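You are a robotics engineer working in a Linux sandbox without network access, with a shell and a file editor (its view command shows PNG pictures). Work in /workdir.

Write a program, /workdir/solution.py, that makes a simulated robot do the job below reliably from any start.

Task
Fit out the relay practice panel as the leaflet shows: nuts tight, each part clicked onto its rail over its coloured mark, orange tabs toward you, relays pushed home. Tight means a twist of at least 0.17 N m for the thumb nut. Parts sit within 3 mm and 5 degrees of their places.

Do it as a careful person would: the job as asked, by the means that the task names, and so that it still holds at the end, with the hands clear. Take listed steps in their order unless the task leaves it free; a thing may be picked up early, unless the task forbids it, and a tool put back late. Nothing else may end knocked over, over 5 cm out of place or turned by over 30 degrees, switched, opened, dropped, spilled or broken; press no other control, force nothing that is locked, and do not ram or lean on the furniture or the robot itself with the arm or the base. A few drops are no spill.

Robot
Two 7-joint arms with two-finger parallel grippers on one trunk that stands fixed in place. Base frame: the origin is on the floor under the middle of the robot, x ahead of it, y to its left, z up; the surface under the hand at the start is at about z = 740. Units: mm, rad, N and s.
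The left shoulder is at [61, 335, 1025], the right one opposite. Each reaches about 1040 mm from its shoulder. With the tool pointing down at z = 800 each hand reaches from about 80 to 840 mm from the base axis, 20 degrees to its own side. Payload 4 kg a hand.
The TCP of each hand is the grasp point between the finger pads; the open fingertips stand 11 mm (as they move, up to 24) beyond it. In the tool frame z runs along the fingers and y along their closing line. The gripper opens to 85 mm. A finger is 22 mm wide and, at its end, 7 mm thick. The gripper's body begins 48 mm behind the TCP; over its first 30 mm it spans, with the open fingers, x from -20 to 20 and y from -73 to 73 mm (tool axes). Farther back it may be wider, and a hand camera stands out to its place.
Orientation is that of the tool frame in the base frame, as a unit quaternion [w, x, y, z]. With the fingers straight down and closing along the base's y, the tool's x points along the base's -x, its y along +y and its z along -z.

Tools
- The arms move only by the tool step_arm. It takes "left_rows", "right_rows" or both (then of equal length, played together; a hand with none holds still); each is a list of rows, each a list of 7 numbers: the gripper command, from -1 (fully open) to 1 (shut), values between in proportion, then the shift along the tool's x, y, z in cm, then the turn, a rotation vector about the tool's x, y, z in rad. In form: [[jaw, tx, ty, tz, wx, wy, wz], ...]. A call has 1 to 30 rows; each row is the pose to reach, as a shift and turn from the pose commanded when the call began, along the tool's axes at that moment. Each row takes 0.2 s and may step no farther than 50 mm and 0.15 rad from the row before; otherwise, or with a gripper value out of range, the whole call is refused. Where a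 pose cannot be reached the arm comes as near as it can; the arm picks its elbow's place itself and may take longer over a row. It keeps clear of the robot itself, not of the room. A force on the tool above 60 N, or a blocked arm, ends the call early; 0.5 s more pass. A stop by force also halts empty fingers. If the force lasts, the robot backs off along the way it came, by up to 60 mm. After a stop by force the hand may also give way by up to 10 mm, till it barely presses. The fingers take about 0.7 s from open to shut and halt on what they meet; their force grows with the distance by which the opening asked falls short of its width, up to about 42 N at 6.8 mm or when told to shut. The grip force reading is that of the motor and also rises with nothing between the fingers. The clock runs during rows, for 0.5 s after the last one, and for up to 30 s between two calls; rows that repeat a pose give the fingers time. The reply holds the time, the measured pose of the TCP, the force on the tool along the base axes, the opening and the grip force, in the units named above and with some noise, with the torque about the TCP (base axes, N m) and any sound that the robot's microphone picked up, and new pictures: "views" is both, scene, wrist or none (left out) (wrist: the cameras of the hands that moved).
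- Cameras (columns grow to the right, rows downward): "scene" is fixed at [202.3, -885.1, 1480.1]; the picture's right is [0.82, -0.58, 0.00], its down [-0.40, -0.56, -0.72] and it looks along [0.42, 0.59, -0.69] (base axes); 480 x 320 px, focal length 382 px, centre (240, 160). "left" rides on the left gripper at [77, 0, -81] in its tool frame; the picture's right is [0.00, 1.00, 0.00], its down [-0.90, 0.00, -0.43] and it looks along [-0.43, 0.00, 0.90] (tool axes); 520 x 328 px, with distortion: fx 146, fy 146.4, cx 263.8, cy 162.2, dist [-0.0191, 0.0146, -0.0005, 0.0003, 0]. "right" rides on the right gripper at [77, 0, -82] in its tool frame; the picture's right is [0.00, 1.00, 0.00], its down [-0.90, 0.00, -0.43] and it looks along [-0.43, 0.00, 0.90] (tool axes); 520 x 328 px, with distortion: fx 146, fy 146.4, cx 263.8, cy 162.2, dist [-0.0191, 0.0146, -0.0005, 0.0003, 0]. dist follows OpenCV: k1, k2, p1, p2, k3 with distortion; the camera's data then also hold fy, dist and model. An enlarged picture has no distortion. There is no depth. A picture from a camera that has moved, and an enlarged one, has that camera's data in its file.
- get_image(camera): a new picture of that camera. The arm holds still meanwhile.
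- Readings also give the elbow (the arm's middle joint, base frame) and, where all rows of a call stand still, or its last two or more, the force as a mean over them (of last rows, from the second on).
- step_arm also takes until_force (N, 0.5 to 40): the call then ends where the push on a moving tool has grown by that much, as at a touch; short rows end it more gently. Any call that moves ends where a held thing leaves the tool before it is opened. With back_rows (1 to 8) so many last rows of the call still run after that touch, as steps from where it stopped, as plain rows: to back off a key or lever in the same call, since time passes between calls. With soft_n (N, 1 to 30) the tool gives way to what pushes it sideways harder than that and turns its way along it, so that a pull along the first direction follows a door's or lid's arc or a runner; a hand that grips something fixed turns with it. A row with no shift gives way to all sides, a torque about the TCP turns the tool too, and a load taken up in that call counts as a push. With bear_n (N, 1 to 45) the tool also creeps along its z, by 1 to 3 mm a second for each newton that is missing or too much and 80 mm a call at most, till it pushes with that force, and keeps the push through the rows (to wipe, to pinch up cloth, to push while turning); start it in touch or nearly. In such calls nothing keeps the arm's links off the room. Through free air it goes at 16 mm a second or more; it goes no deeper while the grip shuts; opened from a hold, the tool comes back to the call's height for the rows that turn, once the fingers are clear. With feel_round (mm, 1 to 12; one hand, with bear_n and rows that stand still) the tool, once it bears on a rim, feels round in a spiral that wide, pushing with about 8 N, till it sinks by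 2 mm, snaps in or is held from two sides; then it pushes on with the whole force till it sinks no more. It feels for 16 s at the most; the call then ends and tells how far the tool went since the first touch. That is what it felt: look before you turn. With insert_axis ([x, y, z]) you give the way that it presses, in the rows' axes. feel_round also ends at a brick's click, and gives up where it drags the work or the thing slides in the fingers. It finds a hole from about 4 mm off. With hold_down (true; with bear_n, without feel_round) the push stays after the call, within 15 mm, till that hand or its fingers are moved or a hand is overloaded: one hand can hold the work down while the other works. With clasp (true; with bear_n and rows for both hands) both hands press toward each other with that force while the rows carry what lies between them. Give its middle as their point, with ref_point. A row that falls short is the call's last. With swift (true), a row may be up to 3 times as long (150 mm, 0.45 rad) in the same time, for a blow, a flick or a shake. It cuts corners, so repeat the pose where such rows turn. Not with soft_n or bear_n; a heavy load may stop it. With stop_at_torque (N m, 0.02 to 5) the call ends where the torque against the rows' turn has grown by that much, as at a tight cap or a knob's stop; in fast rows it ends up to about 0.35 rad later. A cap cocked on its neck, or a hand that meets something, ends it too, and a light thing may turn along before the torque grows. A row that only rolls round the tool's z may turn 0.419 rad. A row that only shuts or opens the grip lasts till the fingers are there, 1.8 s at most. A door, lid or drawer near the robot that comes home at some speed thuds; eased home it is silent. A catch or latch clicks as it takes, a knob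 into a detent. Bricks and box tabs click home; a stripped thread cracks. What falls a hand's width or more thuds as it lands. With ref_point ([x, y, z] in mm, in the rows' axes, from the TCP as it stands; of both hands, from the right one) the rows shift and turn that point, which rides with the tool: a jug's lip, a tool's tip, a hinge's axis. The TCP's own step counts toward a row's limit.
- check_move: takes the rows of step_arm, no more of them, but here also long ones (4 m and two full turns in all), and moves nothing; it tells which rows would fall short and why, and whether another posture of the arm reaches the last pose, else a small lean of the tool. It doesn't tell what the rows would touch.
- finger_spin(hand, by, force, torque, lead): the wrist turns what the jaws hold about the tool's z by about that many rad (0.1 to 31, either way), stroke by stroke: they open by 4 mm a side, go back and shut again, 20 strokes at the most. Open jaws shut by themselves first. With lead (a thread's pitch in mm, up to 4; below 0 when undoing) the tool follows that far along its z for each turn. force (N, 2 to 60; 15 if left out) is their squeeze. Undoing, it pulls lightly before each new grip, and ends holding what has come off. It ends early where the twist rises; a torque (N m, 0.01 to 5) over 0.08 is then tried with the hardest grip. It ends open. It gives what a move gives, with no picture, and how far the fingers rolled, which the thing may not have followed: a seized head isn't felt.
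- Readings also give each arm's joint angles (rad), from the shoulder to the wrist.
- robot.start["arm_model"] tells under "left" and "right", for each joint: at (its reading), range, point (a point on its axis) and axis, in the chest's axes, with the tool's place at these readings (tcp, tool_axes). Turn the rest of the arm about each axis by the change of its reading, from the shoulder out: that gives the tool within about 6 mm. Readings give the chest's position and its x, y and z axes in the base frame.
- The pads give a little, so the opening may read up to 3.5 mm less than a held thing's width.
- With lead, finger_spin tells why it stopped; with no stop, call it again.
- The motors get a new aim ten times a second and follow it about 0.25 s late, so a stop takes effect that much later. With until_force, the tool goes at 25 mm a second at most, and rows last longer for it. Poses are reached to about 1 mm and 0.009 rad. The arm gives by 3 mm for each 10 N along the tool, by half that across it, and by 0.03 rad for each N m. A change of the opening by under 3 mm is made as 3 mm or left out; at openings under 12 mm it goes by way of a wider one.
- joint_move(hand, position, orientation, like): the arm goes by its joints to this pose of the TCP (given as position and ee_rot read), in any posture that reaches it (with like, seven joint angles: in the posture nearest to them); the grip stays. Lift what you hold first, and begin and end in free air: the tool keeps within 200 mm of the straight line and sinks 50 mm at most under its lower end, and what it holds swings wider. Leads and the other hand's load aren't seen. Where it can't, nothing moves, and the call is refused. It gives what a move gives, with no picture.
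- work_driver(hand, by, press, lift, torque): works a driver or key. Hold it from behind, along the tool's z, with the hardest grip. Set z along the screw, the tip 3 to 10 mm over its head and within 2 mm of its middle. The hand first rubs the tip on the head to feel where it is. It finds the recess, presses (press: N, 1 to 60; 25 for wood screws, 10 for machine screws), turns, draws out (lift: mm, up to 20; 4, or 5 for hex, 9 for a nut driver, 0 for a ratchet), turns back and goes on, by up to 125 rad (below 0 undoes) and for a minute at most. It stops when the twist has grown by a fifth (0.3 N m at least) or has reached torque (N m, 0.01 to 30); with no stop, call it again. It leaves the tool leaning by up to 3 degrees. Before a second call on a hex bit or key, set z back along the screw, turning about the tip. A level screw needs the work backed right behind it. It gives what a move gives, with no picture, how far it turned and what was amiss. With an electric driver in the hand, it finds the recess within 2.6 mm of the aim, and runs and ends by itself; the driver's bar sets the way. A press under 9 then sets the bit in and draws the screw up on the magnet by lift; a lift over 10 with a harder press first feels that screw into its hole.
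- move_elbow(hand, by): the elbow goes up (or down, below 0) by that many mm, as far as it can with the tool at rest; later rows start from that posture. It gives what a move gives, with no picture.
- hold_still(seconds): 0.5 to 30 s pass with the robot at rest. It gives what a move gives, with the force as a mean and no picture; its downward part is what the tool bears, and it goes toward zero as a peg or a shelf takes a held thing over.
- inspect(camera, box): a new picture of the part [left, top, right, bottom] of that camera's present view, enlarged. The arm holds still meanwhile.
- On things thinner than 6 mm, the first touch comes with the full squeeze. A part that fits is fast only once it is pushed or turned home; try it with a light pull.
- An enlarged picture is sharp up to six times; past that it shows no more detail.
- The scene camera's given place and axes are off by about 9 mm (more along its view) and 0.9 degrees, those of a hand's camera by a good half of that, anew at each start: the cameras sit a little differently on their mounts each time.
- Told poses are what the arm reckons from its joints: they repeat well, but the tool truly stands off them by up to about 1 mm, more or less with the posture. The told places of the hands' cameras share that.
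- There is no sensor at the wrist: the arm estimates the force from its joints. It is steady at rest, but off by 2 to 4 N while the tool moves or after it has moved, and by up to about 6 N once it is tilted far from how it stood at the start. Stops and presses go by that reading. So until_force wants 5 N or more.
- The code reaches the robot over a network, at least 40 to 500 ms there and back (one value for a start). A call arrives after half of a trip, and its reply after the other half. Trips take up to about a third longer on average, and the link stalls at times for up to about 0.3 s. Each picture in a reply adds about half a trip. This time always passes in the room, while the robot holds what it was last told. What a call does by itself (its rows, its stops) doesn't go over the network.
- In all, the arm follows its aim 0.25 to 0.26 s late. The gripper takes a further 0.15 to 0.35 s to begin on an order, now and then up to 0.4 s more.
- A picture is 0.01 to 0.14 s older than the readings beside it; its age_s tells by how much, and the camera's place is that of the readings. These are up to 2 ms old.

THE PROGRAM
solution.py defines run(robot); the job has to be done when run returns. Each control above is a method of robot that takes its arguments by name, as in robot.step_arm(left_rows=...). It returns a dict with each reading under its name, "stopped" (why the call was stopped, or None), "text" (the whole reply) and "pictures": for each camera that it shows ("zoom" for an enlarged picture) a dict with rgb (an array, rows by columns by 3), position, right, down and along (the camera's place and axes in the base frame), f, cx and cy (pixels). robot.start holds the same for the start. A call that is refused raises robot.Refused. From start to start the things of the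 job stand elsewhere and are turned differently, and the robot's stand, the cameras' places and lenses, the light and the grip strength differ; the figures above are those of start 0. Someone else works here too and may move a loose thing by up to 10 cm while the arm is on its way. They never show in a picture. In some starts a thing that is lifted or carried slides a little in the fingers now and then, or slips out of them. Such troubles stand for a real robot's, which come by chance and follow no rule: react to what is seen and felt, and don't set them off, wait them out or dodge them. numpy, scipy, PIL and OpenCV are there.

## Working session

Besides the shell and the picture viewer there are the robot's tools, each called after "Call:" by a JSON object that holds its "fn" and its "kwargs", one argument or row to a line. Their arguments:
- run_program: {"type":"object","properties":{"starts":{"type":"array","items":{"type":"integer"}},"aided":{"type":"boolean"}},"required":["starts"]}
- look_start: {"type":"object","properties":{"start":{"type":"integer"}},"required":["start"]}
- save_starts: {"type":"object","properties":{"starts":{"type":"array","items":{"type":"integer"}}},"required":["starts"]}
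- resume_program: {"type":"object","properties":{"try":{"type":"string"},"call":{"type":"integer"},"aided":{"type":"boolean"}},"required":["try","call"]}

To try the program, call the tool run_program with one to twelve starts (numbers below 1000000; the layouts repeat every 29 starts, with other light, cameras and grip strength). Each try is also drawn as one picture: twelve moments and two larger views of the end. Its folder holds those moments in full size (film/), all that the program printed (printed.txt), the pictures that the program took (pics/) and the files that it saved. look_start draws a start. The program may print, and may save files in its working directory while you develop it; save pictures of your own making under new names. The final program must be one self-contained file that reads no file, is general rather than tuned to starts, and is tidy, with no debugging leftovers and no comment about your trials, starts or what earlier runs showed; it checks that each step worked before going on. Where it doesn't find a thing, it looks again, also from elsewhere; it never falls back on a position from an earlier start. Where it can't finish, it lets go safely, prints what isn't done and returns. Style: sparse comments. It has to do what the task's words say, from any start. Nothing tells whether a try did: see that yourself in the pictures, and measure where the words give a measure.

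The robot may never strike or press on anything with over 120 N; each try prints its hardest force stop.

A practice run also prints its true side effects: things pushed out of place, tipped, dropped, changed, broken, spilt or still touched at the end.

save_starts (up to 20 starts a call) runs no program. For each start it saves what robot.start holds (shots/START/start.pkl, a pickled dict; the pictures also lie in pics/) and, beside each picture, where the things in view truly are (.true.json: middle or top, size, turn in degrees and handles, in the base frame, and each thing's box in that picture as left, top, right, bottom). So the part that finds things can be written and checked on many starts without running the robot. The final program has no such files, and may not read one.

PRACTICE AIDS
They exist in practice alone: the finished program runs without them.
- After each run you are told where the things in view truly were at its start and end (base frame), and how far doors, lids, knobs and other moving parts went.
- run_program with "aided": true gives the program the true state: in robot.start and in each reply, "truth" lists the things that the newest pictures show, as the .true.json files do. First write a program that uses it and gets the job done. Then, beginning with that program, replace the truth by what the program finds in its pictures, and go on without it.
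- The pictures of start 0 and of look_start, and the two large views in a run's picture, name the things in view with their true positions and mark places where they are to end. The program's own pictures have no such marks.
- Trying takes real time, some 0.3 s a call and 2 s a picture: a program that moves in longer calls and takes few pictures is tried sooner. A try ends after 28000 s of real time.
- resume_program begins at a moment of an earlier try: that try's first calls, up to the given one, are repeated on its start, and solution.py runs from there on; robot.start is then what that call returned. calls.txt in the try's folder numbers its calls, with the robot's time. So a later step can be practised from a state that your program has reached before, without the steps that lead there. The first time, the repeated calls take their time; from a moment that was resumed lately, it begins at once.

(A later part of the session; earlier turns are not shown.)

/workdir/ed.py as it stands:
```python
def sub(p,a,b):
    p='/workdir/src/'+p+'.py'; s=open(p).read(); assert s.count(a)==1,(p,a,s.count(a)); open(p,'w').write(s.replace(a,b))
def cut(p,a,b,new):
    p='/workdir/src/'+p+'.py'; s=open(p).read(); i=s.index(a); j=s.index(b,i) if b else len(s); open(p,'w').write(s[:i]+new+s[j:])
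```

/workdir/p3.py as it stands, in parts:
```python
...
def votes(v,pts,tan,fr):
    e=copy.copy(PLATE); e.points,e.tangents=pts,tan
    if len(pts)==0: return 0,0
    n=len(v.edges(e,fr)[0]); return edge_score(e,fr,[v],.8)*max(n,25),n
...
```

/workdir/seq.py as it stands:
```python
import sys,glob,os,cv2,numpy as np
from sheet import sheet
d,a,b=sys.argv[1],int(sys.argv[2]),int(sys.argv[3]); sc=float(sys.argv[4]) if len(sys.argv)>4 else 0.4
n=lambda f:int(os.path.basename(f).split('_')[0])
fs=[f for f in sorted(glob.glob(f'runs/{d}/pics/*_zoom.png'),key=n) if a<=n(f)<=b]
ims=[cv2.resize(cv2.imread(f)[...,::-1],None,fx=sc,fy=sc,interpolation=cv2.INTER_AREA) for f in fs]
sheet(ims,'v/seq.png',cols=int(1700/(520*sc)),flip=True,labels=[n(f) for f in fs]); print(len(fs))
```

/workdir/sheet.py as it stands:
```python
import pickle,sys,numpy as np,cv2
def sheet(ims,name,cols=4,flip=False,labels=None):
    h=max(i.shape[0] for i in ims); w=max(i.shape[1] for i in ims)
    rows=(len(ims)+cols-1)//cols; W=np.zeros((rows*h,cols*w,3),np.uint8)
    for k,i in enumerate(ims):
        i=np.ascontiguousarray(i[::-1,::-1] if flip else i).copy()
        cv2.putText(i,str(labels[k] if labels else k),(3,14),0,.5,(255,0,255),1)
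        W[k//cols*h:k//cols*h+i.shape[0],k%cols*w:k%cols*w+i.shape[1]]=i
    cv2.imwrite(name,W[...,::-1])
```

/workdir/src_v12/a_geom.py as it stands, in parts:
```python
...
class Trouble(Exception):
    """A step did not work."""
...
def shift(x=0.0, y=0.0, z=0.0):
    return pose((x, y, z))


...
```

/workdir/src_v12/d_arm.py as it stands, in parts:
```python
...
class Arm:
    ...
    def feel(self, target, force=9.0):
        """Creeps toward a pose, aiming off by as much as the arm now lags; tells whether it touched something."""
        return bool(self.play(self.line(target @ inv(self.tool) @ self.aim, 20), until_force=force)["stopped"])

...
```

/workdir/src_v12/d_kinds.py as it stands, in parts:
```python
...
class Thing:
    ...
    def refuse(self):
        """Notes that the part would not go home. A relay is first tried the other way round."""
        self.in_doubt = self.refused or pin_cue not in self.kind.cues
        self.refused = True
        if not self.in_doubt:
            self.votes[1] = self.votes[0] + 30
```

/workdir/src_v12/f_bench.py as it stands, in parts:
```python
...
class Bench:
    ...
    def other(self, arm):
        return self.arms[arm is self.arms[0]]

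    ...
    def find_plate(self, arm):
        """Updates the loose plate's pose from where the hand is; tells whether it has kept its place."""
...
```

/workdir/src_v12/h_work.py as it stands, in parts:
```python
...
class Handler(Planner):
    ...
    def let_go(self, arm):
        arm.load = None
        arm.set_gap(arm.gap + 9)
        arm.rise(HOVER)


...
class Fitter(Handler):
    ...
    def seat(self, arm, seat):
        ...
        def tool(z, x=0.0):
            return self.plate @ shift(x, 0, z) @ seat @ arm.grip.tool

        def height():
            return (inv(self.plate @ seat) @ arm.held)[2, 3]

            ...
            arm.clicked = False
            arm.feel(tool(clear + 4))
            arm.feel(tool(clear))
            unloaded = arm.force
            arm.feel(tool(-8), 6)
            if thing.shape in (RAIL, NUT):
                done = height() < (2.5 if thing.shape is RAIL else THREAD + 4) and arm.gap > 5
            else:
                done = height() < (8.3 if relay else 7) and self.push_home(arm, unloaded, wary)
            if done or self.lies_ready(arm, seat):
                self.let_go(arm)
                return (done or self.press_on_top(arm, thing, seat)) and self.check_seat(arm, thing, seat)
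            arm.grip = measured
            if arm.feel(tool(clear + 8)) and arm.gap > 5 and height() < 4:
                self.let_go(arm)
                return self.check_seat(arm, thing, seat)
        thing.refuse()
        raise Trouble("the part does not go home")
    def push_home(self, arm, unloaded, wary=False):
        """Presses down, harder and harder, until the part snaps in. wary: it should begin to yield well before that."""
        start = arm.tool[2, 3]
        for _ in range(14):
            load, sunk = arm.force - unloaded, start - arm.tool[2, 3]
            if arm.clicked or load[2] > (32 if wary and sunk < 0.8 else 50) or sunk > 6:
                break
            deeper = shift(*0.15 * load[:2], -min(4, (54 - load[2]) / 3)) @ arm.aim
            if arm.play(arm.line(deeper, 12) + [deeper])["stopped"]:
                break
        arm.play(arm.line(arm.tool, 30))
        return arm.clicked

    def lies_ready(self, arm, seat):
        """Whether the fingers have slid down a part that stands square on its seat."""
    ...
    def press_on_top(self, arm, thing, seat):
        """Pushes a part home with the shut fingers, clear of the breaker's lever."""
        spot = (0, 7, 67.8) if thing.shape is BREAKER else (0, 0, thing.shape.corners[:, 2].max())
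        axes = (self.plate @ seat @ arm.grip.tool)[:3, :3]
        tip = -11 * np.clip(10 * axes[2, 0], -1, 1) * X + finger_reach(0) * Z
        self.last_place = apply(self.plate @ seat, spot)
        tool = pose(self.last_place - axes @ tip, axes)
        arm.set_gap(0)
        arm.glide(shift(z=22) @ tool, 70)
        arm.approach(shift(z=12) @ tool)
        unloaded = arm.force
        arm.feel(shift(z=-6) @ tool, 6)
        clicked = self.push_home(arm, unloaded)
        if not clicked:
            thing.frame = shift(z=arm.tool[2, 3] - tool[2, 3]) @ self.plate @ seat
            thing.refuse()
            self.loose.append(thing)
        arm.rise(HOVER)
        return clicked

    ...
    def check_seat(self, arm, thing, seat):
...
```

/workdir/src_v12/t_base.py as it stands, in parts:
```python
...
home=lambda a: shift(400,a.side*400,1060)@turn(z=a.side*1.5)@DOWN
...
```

View /workdir/v/seq1.png

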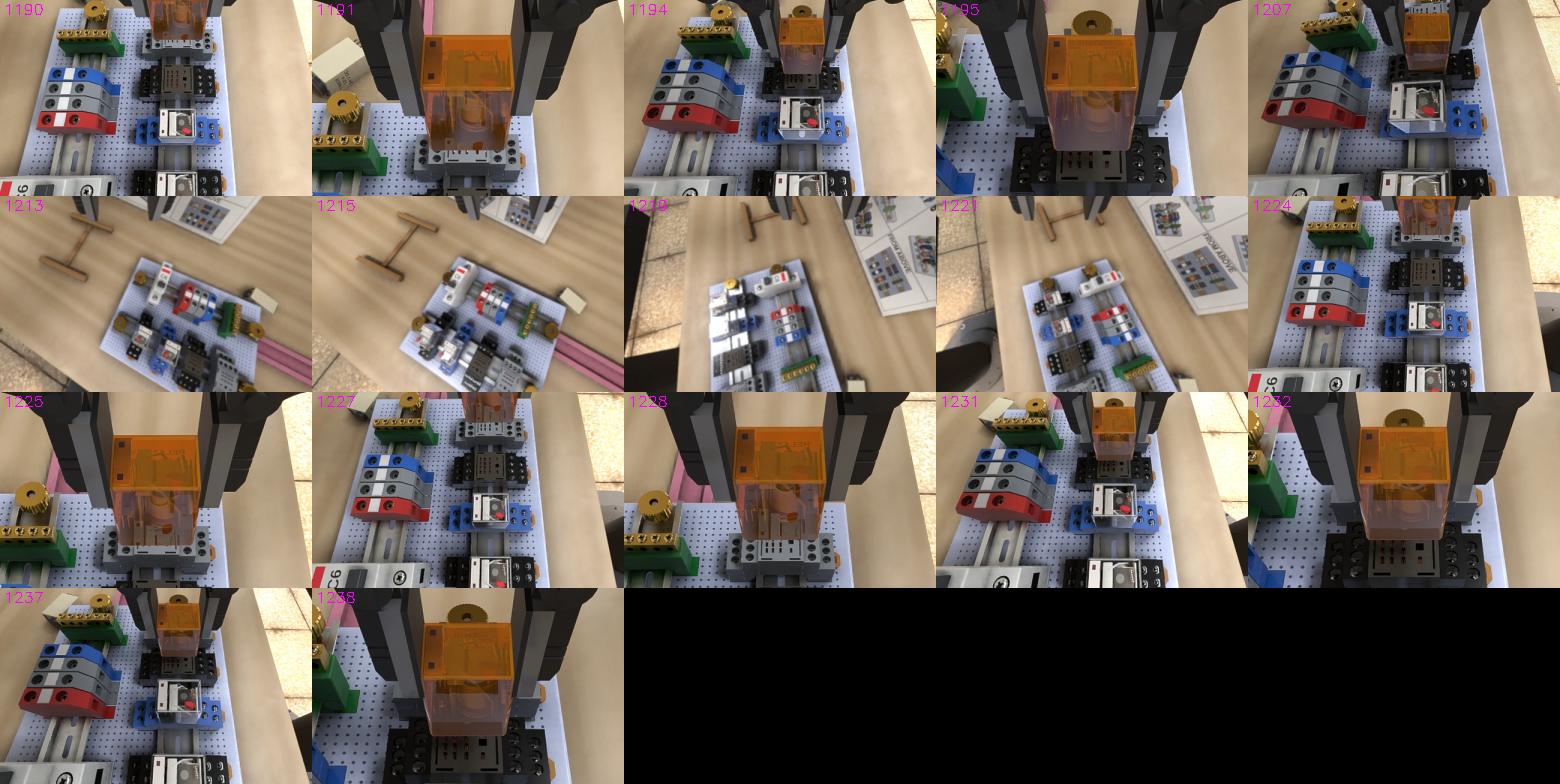

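View /workdir/v/seq.png

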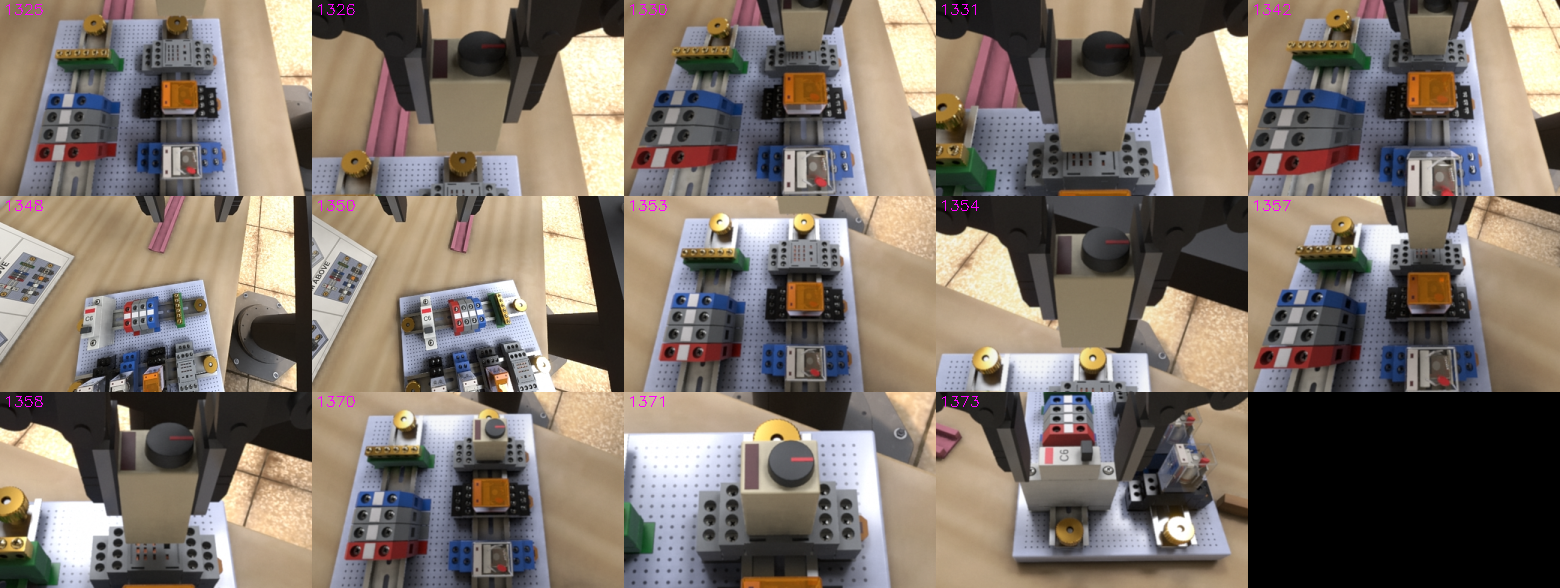

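```bash
cd /workdir && export OMP_NUM_THREADS=1; awk '$1>=1055 && $1<=1160 {printf "%s:%s:%s ", $1,$2,substr($NF,1,1)}' runs/048_start148/calls.txt; echo; python3 seq.py 048_start148 1117 1220 0.45
```

```text
1055:2242.9:s 1056:2244.0:s 1057:2245.2:s 1058:2246.4:s 1059:2247.6:s 1060:2248.9:s 1061:2250.3:s 1062:2250.4:i 1063:2250.8:i 1064:2251.9:s 1065:2252.8:s 1066:2254.3:s 1067:2255.4:s 1068:2256.6:s 1069:2257.8:s 1070:2259.0:s 1071:2260.1:s 1072:2261.3:s 1073:2262.5:s 1074:2263.8:s 1075:2265.6:s 1076:2266.7:h 1077:2267.8:h 1078:2268.9:s 1079:2270.0:s 1080:2270.1:i 1081:2270.6:i 1082:2276.7:s 1083:2276.8:i 1084:2277.3:i 1085:2278.7:s 1086:2281.1:s 1087:2281.2:i 1088:2281.6:i 1089:2282.9:s 1090:2283.8:s 1091:2285.4:s 1092:2286.6:s 1093:2287.8:s 1094:2288.9:s 1095:2290.1:s 1096:2291.3:s 1097:2292.5:s 1098:2293.7:s 1099:2294.9:s 1100:2296.4:s 1101:2296.5:i 1102:2296.8:i 1103:2299.2:s 1104:2299.3:i 1105:2299.8:i 1106:2300.8:s 1107:2301.8:s 1108:2304.0:s 1109:2305.2:s 1110:2306.4:s 1111:2307.5:s 1112:2308.7:s 1113:2309.9:s 1114:2311.2:s 1115:2311.3:i 1116:2311.6:i 1117:2314.0:s 1118:2314.1:i 1119:2314.6:i 1120:2316.4:s 1121:2317.5:s 1122:2317.6:i 1123:2318.1:i 1124:2319.7:s 1125:2322.0:s 1126:2322.1:i 1127:2322.6:i 1128:2323.8:s 1129:2324.8:s 1130:2327.0:s 1131:2328.2:s 1132:2329.3:s 1133:2330.5:s 1134:2331.7:s 1135:2332.8:s 1136:2334.2:s 1137:2334.3:i 1138:2334.7:i 1139:2336.5:s 1140:2338.2:s 1141:2339.8:s 1142:2341.2:s 1143:2342.3:s 1144:2343.9:s 1145:2345.1:s 1146:2346.3:s 1147:2347.0:s 1148:2348.8:s 1149:2355.7:s 1150:2355.8:i 1151:2357.2:s 1152:2357.3:i 1153:2358.4:h 1154:2359.5:h 1155:2360.7:s 1156:2367.5:s 1157:2368.7:s 1158:2368.8:i 1159:2370.4:s 1160:2370.5:i 
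26
```

View /workdir/v/seq.png

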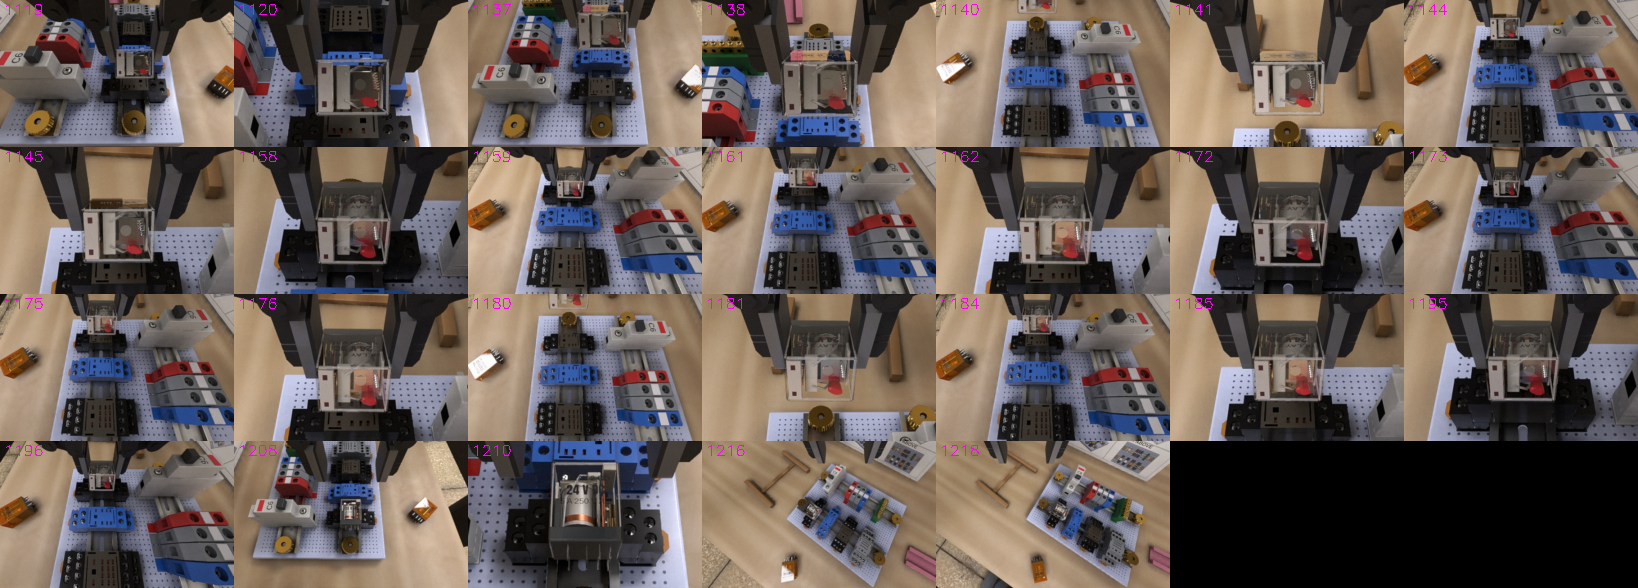

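```bash
cd /workdir && cat > probe1.py <<'EOF'
import numpy as np
from scipy.spatial.transform import Rotation
def run(robot):
    s = robot.start
    h = max(("left", "right"), key=lambda n: s[n + "_grip_force"] * (s[n + "_finger_gap"] > 10))
    w, x, y, z = s[h + "_ee_rot"]; R = Rotation.from_quat([x, y, z, w]).as_matrix()
    def show(r):
        print(r[h + "_position"], r[h + "_wrist_force"], r[h + "_finger_gap"], r[h + "_grip_force"], r["stopped"],
              [l for l in r["text"].splitlines() if "heard" in l])
    print(h, R[:, 2].round(2), R[:, 1].round(2)); show(s); r = s
    robot.inspect(camera=h, box=[200, 125, 328, 205])
    for k in range(12):
        load = np.array(r[h + "_wrist_force"])
        if "snap" in r["text"] or load[2] > 53: break
        d = R.T @ np.array([*0.15 * load[:2], -min(4, (56 - load[2]) / 3)]) / 10
        r = robot.step_arm(**{h + "_rows": [[1, *map(float, d * f), 0, 0, 0] for f in (0.5, 1, 1)]}); show(r)
        robot.inspect(camera=h, box=[200, 125, 328, 205])
        if r["stopped"]: break
EOF
cp probe1.py solution.py
```

```text
(no output)
```

Call:
{"fn": "resume_program", "kwargs": {
  "try": "048_start126",
  "call": 1135
}}

```text
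start 126: the program ran to its end; ended at 2654 s after 15 calls; force stops 0; side effects: kit amber is still touched; picture: runs/049_start126/film.png
truly, at the start (base frame, mm): perforated plate middle [530.0, 90.0, 760.0], turned -90.0 degrees; mounting rail middle [556.0, 271.0, 760.0], turned 4.0 degrees; mounting rail middle [551.0, 341.0, 760.0], turned 4.0 degrees; thumb nut middle [415.0, 604.0, 749.0], turned -38.0 degrees; thumb nut middle [387.0, 386.0, 749.0], turned 148.0 degrees; thumb nut middle [543.0, 582.0, 749.0], turned 142.0 degrees; thumb nut middle [606.0, 413.0, 749.0], turned 70.0 degrees; wide black relay base middle [723.0, -340.0, 754.0], turned 53.0 degrees; narrow black relay base middle [367.0, 6.0, 751.0], turned -19.0 degrees; grey relay base middle [391.0, -280.0, 754.0], turned -104.0 degrees; blue relay base middle [449.0, -181.0, 751.0], turned -72.0 degrees; circuit breaker middle [610.0, 483.0, 778.0], turned -63.0 degrees; earth bar middle [487.0, 477.0, 748.0], turned -170.0 degrees; grey terminal block middle [625.0, -163.0, 746.0], turned -158.0 degrees; blue terminal block middle [709.0, -178.0, 746.0], turned -21.0 degrees; red terminal block middle [397.0, -393.0, 746.0], turned -79.0 degrees
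truly, at the end (base frame, mm): perforated plate middle [531.0, 90.0, 760.0], turned -90.0 degrees; mounting rail middle [578.0, 89.0, 767.0], turned -91.0 degrees; mounting rail middle [484.0, 90.0, 767.0], turned 90.0 degrees; thumb nut middle [579.0, 197.0, 773.0], turned -179.0 degrees; thumb nut middle [483.0, -18.0, 773.0], turned 152.0 degrees; thumb nut middle [485.0, 198.0, 773.0], turned 49.0 degrees; thumb nut middle [577.0, -19.0, 773.0], turned -11.0 degrees; wide black relay base middle [481.0, 69.0, 777.0], turned -90.0 degrees; narrow black relay base middle [482.0, 158.0, 777.0], turned -91.0 degrees; grey relay base middle [481.0, 22.0, 777.0], turned -90.0 degrees; blue relay base middle [481.0, 115.0, 777.0], turned -90.0 degrees; circuit breaker middle [579.0, 159.0, 801.0], turned -90.0 degrees; earth bar middle [578.0, 23.0, 782.0], turned 90.0 degrees; grey terminal block middle [578.0, 96.0, 786.0], turned 90.0 degrees; blue terminal block middle [578.0, 70.0, 786.0], turned 89.0 degrees; red terminal block middle [578.0, 109.0, 786.0], turned 90.0 degrees
right [ 0.  0. -1.] [ 1.   -0.01  0.  ]
[484.3, 69.5, 840.6] [0.0, -0.4, -0.9] 28.0 48.9 stopped in row 4 (right hand): the force on the tool changed by as much as was asked; the commanded pose now lies on the row's line, as far along as the tool got []
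[484.3, 69.4, 840.6] [-1.7, -0.5, 4.5] 28.0 48.6 None []
[484.2, 69.3, 840.6] [-1.5, -1.1, 10.2] 28.0 49.2 None []
[484.2, 69.4, 840.6] [-3.1, -2.8, 16.5] 28.0 49.1 None []
[484.3, 69.4, 840.5] [-4.6, -4.5, 22.7] 28.0 48.9 None []
[484.2, 69.4, 840.5] [-4.5, -5.3, 28.5] 28.0 48.6 None []
[484.1, 68.9, 837.9] [-4.0, -3.9, 29.2] 28.0 48.8 None []
[484.1, 69.1, 835.4] [-3.3, -4.8, 31.8] 28.0 48.9 None ['heard: snap']
```

Call:
{"fn": "resume_program", "kwargs": {
  "try": "048_start148",
  "call": 1066
}}

```text
start 148: the program ran to its end; ended at 2270 s after 25 calls; force stops 0; side effects: kit clear2 is still touched; picture: runs/050_start148/film.png
truly, at the start (base frame, mm): perforated plate middle [505.0, -6.0, 760.0], turned -94.0 degrees; mounting rail middle [492.0, 203.0, 760.0], turned -9.0 degrees; mounting rail middle [503.0, 272.0, 760.0], turned -9.0 degrees; thumb nut middle [334.0, 420.0, 749.0], turned -169.0 degrees; thumb nut middle [317.0, 522.0, 749.0], turned 29.0 degrees; thumb nut middle [352.0, 277.0, 749.0], turned -157.0 degrees; thumb nut middle [504.0, 432.0, 749.0], turned 41.0 degrees; wide black relay base middle [346.0, -129.0, 754.0], turned -15.0 degrees; narrow black relay base middle [568.0, -202.0, 751.0], turned 108.0 degrees; grey relay base middle [388.0, -468.0, 754.0], turned 149.0 degrees; blue relay base middle [420.0, -224.0, 751.0], turned -176.0 degrees; circuit breaker middle [534.0, 350.0, 778.0], turned -88.0 degrees; earth bar middle [598.0, 410.0, 748.0], turned -92.0 degrees; grey terminal block middle [635.0, -186.0, 746.0], turned -29.0 degrees; blue terminal block middle [552.0, -475.0, 746.0], turned 11.0 degrees; red terminal block middle [395.0, -331.0, 746.0], turned -14.0 degrees
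truly, at the end (base frame, mm): perforated plate middle [504.0, -6.0, 760.0], turned -94.0 degrees; mounting rail middle [551.0, -9.0, 767.0], turned -94.0 degrees; mounting rail middle [458.0, -3.0, 767.0], turned 86.0 degrees; thumb nut middle [465.0, 105.0, 773.0], turned -61.0 degrees; thumb nut middle [450.0, -111.0, 773.0], turned -57.0 degrees; thumb nut middle [543.0, -117.0, 773.0], turned 180.0 degrees; thumb nut middle [559.0, 98.0, 773.0], turned -62.0 degrees; wide black relay base middle [453.0, -24.0, 777.0], turned -94.0 degrees; narrow black relay base middle [459.0, 65.0, 777.0], turned -94.0 degrees; grey relay base middle [450.0, -71.0, 777.0], turned -94.0 degrees; blue relay base middle [456.0, 22.0, 777.0], turned -94.0 degrees; circuit breaker middle [556.0, 60.0, 801.0], turned -94.0 degrees; earth bar middle [546.0, -76.0, 782.0], turned -94.0 degrees; grey terminal block middle [551.0, -16.0, 786.0], turned 86.0 degrees; blue terminal block middle [550.0, -29.0, 786.0], turned 86.0 degrees; red terminal block middle [553.0, 10.0, 786.0], turned 85.0 degrees
left [-0.01 -0.14 -0.99] [ 1.   -0.07  0.  ]
[460.9, 67.9, 843.0] [0.9, 1.4, 1.2] 27.9 43.7 stopped in row 4 (left hand): the force on the tool changed by as much as was asked; the commanded pose now lies on the row's line, as far along as the tool got []
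[460.9, 68.0, 843.0] [-1.0, 2.6, 8.4] 27.9 44.1 None []
[460.8, 68.0, 843.0] [-3.0, 4.0, 15.9] 27.9 44.0 None []
[460.9, 68.2, 843.0] [-4.1, 3.8, 23.0] 27.9 44.4 None []
[460.9, 68.4, 842.9] [-5.0, 4.0, 30.1] 27.9 43.9 None []
[461.1, 68.6, 842.9] [-5.4, 5.4, 36.3] 27.9 43.6 None []
[461.2, 71.0, 840.9] [-4.8, 7.6, 40.3] 27.9 43.5 None []
[461.1, 75.7, 835.7] [-6.0, 12.4, 39.5] 27.9 43.9 None []
[461.3, 77.4, 833.0] [-5.2, 12.7, 42.0] 27.9 43.7 None []
[461.4, 77.8, 832.4] [-5.8, 12.2, 47.3] 27.9 43.8 None []
[461.2, 78.1, 828.9] [-2.1, 10.6, 43.5] 27.9 43.8 None []
[461.3, 79.3, 825.2] [-2.5, 7.7, 43.8] 27.9 43.6 None []
[461.5, 80.5, 819.9] [-0.2, 7.2, 41.8] 27.9 44.3 None []
```

```bash
cd /workdir && cp solution_v12_clean.py.bak solution.py && ls -d runs/049* runs/05*
```

```text
runs/049_start126
runs/050_start148
```

```bash
cd /workdir && export OMP_NUM_THREADS=1; cat > r5.py <<'EOF'
import glob,re,sys
for p in sys.argv[1:]:
  for d in sorted(glob.glob(f'runs/{p}_start*')):
    c=[l.split() for l in open(d+'/calls.txt') if l[0].isdigit()]; s=''.join(x[-1][0] for x in c)
    s=s[s.rindex('f'):]
    print(d[5:].replace('_start',':'),' '.join(str(len(m.group(1))-6) for m in re.finditer(r'(?<=ssii)(s{7,})',s)))
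EOF
python3 r5.py 048 045 043 041; ls runs/050_start148/pics | grep png | head -3; python3 seq.py 050_start148 1 2000 0.55
```

```text
048:126 4 5 5 4 3 3 5 4 6 3 6 5 6 5 5 7 4 5
048:128 4 3 3 3 4 4 3 4 3 4 4 6 5 5
048:129 3 5 5 4 3 3 4 2 7 7 6 7 7 8
048:130 3 3 3 3 3 4 2 4 3 4 5 5 7 6
048:131 4 6 5 5 3 4 4 4 5 5 7 5 5 5 5 7
048:132 6 3 5 3 6 4 5 3 6 5 5 5 6 5
048:148 5 3 4 3 3 5 2 3 3 4 4 4 4 6 6 3 5 5 4 4 6 5 5
048:153 3 2 4 3 3 4 3 3 5 4 6 5 5 5
048:154 3 4 4 2 3 4 5 4 4 5 7 6 4 4
048:194 3 3 5 5 3 4 6 6 8 4 8 9 8 7
045:104 4 5 6 3 5 4 5 3 3 3 5 6 4 5
045:105 4 4 3 5 3 2 2 4 3 3 5 5 7 6 6 5
045:116 4 3 2 3 4 4 3 5 4 6 5 7 8 8
045:117 4 5 4 5 4 5 4 3 3 4 6 6 6 8
045:118 3 3 3 5 4 3 3 4 6 4 7 5 5 6
045:120 3 5 4 3 4 5 5 2 3 3 8 5 5 5
045:121 3 3 4 4 3 4 3 4 4 4 5 4 4 7 5 6
045:122 6 4 5 3 5 3 5 4 5 4 6 8 7 6
045:123 5 4 2 3 5 4 3 3 5 6 8 7 6 6
045:156 3 5 5 4 5 5 3 5 4 5 6 7 7 9
043:106 4 5 5 4 4 4 3 3 5 3 7 6 5 5
043:108 3 3 4 4 4 4 6 5 5 6 6 7 7 6
043:109 5 4 5 4 5 4 4 5 5 3 6 5 7 5
043:110 6 2 4 5 3 5 3 4 3 5 7 5 6 6 6 6 6
043:111 5 4 3 6 3 4 3 3 5 4 7 6 8 7
043:112 5 3 5 2 4 2 4 4 3 4 5 4 4 4 6 4 6
043:113 3 3 2 3 3 3 2 2 5 4 6 5 6 3 4 8 4 6
043:114 4 4 5 4 3 4 3 5 3 5 7 8 13 5 7 7
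043:115 5 4 4 4 3 4 4 3 5 5 5 4 4 6 6 7
043:127 4 3 3 5 4 1 4 3 6 4 4 4 4 9 11
041:100 4 7 4 3 3 3 4 3 4 6 4 5 7 6 7
041:101 2 4 4 4 5 2 2 3 5 3 6 5 6 5
041:102 6 5 3 3 5 6 3 3 6 6 7 5 5 6
041:103 4 5 5 3 4 3 5 6 3 3 5 6 6 6
041:119 5 4 5 3 4 5 3 4 5 3 4 5 6 7
041:165 5 5 4 6 3 5 5 3 4 6 8 7 8 8
041:75 3 5 5 4 4 3 4 3 5 4 5 6 5 5
041:76 3 5 3 4 5 3 3 4 4 3 7 7 5 4 4 5
041:97 4 3 4 3 5 3 3 4 5 4 5 5 5 4 6 4 4 5
041:98 
041:99 4 3 4 4 3 4 2 3 3 4 6 5 6 6
1125_zoom.png
1127_zoom.png
1129_zoom.png
13
```

View /workdir/v/seq.png

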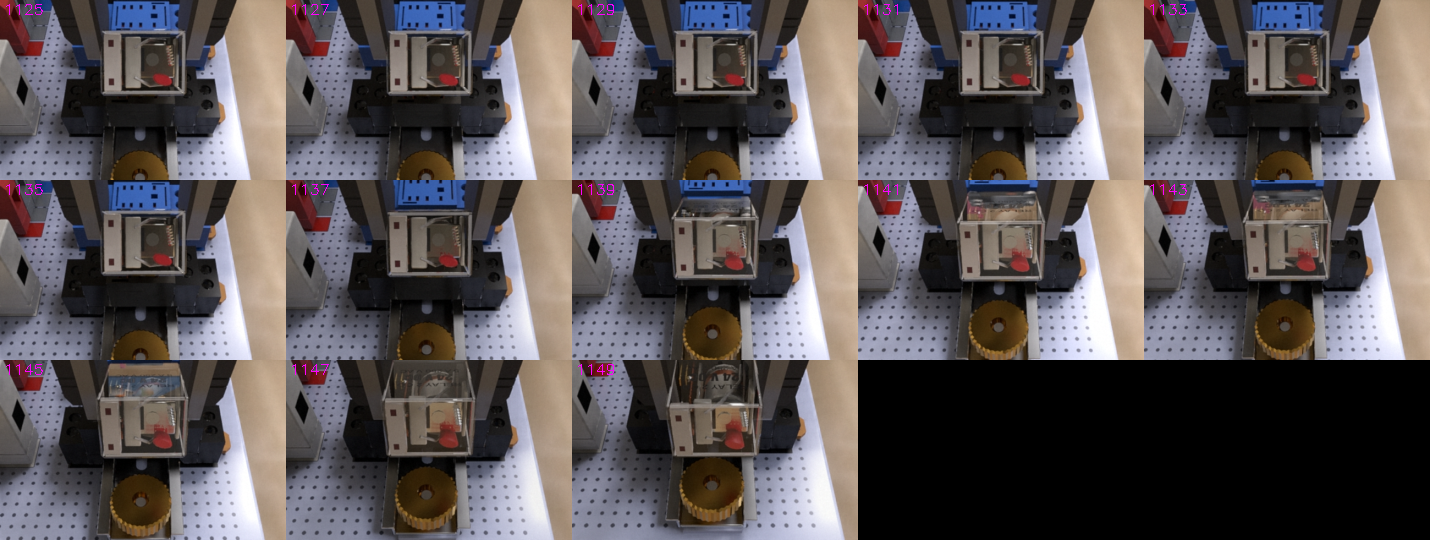

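```bash
cd /workdir && export OMP_NUM_THREADS=1 && cat > /tmp/e3.py <<'EOF'
import sys; sys.path.insert(0,'/workdir')
from ed import *
cut('h_work','''                done = height() < (8.3 if relay else 7) and self.push_home(arm, unloaded, wary)
''','''            deeper = shift(*0.15''','''                done = height() < (8.3 if relay else 7) and self.push_home(arm, unloaded, height(), wary)
            ready = done or self.lies_ready(arm, seat)
            if not ready:
                arm.grip, pressed = measured, arm.tool
                held_back = arm.feel(tool(clear + 8)) and arm.gap > 5
                ready = done = held_back and height() < 4
                # A relay whose pins have begun to bite takes the light plate up with it.
                if relay and (held_back or not self.plate_stays(arm)):
                    arm.feel(pressed)
                    ready, done = True, self.push_home(arm, unloaded, height())
            if ready:
                self.let_go(arm)
                return (done or self.press_on_top(arm, thing, seat)) and self.check_seat(arm, thing, seat)
        thing.refuse()
        raise Trouble("the part does not go home")

    def plate_stays(self, arm):
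        """Whether the plate is seen to lie as it did. If not, its last pose is kept."""
        plate = self.plate
        with contextlib.suppress(Trouble):
            if self.find_plate(arm):
                return True
        self.plate, self.plate_lost = plate, False
        return False

    def push_home(self, arm, unloaded, height, wary=False):
        """Presses down, harder and harder, until the part snaps in. wary: it should begin to yield well before that."""
        start = arm.tool[:3, 3]
        for _ in range(14):
            load, (*aside, sunk) = arm.force - unloaded, start - arm.tool[:3, 3]
            slipping = sunk > max(6, height + 3) or np.hypot(*aside) > 2.5
            if arm.clicked or slipping or load[2] > (32 if wary and sunk < 0.8 else 50):
                break
''')
sub('h_work','''        clicked = self.push_home(arm, unloaded)
''','''        clicked = self.push_home(arm, unloaded, arm.tool[2, 3] - tool[2, 3])
''')
sub('d_kinds','''        """Notes that the part would not go home. A relay is first tried the other way round."""
        self.in_doubt = self.refused or pin_cue not in self.kind.cues
''','''        """Notes that the part would not go home. A relay that may be the wrong way round is first tried the other."""
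        self.in_doubt = self.refused or pin_cue not in self.kind.cues or self.votes[0] > self.votes[1] + 40
''')
EOF
python3 /tmp/e3.py && sed -n 1,40p src/t_base.py; cat src/t_e8.py; sed -n 72,90p src/d_arm.py
```

```text
import pickle,time
np.set_printoptions(precision=2,suppress=True,linewidth=200)
def dump(v): return dict(picture=dict(rgb=v.rgb,f=v.f,cx=v.centre[0]+.5,cy=v.centre[1]+.5),camera=v.camera,tool=v.tool)
SHOTS=[]
def draw(v,items=()):
    im=v.rgb.copy()
    for s,T in items:
        for u in v.edges(s,T)[1]: cv2.circle(im,tuple(u.round().astype(int)),1,(0,255,0),-1)
    SHOTS.append(im); cols=min(3,len(SHOTS)); rows=(len(SHOTS)+2)//3; W=np.zeros((rows*328,cols*520,3),np.uint8)
    for k,i in enumerate(SHOTS): W[k//3*328:k//3*328+i.shape[0],k%3*520:k%3*520+i.shape[1]]=i[:328,:520]
    cv2.imwrite('sheet.png',W[...,::-1])
def go(a,T):
    q=a.chain.solve(T)
    if q is None: raise Trouble('no ik')
    q0=a.joints; A=a.aim
    e0=offset(a.chain.forward(q0)[0],A)*(0,0,0,1,1,1); e1=offset(a.chain.forward(q)[0],T)*(0,0,0,1,1,1)
    def at(k): return pose(A[:3,3]*(1-k)+T[:3,3]*k,(a.chain.forward(q0*(1-k)+q*k)[0]@nudge(e0*(1-k)+e1*k))[:3,:3])
    fine=[at(k) for k in np.linspace(0,1,21)]
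    n=int(20*max(max(d/45,r/.135) for d,r in map(apart,fine,fine[1:])))+1
    r=a.play([eased(a,at((k+1)/n)) for k in range(n)]); print('   go',n,'%.1f'%r['clock'],a.joints-q,np.array(apart(a.tool,T)))
home=lambda a: shift(400,a.side*400,1060)@turn(z=a.side*1.5)@DOWN
def setup(robot,s=0):
    arms=[Arm(robot,'left'),Arm(robot,'right')]
    cal=pickle.load(open(f'/workdir/runs/cal{s}.pkl','rb'))
    for a in arms: a.mount_error=cal[a.name]; a.plate=cal[a.name+'_plate']
    return arms
def patch(robot,s=0):
    st=pickle.load(open(f'/workdir/shots/{s}/start.pkl','rb'))
    now=robot.start
    robot.start=st
    arms=setup(robot,s)
    r=robot.hold_still(seconds=.5)
    for a in arms: a.read(r); a.aim=a.tool
    return arms
def grip(close,approach,tip,width):
    y=np.array(close,float); z=unit(np.array(approach,float))
    return pose(np.array(tip)-z*finger_reach(width),np.c_[np.cross(y,z),y,z])
def brief(a,r,tag=''):
    extra={k:v for k,v in r.items() if not k.startswith(('left_','right_','chest','left joints','right joints','stopped in')) and k not in('text','pictures','truth','clock') and v is not None}
    print(tag,'t=%.1f'%r['clock'],a.tool[:3,3],'F',a.force,'T',r[a.name+'_torque'],'gap',a.gap,r[a.name+'_grip_force'],extra)


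@spy(Fitter,'fit_part')
def _(f,b,st):
    st=next(s for s in STEPS if s.name=='clear relay')
    far=max((t for t in b.loose if t.kind is st.kind),key=lambda t:t.middle[0])
    for t in [t for t in b.loose if t is not far and t.kind is st.kind]:
        b.loose.remove(t); b.fixtures.append(t.body)
    b.missing=lambda: collections.Counter({st.kind:1} if not any(t.kind is st.kind for t in b.loose+[a.load for a in b.arms if a.load]) else {})
    def seat(arm,s):
        log('AT SEAT'); raise Lost('enough')
    b.seat=seat
    for t in sorted(b.loose,key=lambda t:-t.middle[0]):
        if t is not far and np.linalg.norm(t.middle-far.middle)<135 and 'relay' not in NAME[t.kind] and NAME[t.kind]!='timer':
            h=cheapest(b.picks(t))
            if h: b.pick(t,h); b.set_aside(h.arm); b.fixtures.append((t.shape,pose(b.last_place-t.middle)@t.frame))
    b.persist(b.advance,st,tries=8)
            if (room > (0.15, 0.15, 0.15, 0.08, 0.2, 0.08, 0.15)).all() and joints[5] > 0.25 and joints[1] < 1.45:
                return joints
        return None


class Arm:
    """One arm with its gripper and camera."""

    def __init__(self, robot, name):
        self.robot, self.name = robot, name
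        self.side = 1 if name == "left" else -1
        self.chain = Chain(robot.start, name)
        self.read(robot.start)
        self.aim = self.tool
        self.asked = OPEN
        self.lens = robot.start["pictures"][name]
        self.mount = inv(self.tool) @ told_pose(self.lens)
        self.mount_error = np.eye(4)
        self.wood = np.zeros(3)
```

Call:
{"fn": "save_starts", "kwargs": {
  "starts": [126,148]
}}

```text
shots/126: start.pkl, pics/000_scene.true.json, pics/000_right.true.json, pics/000_left.true.json
shots/148: start.pkl, pics/000_scene.true.json, pics/000_right.true.json, pics/000_left.true.json
```

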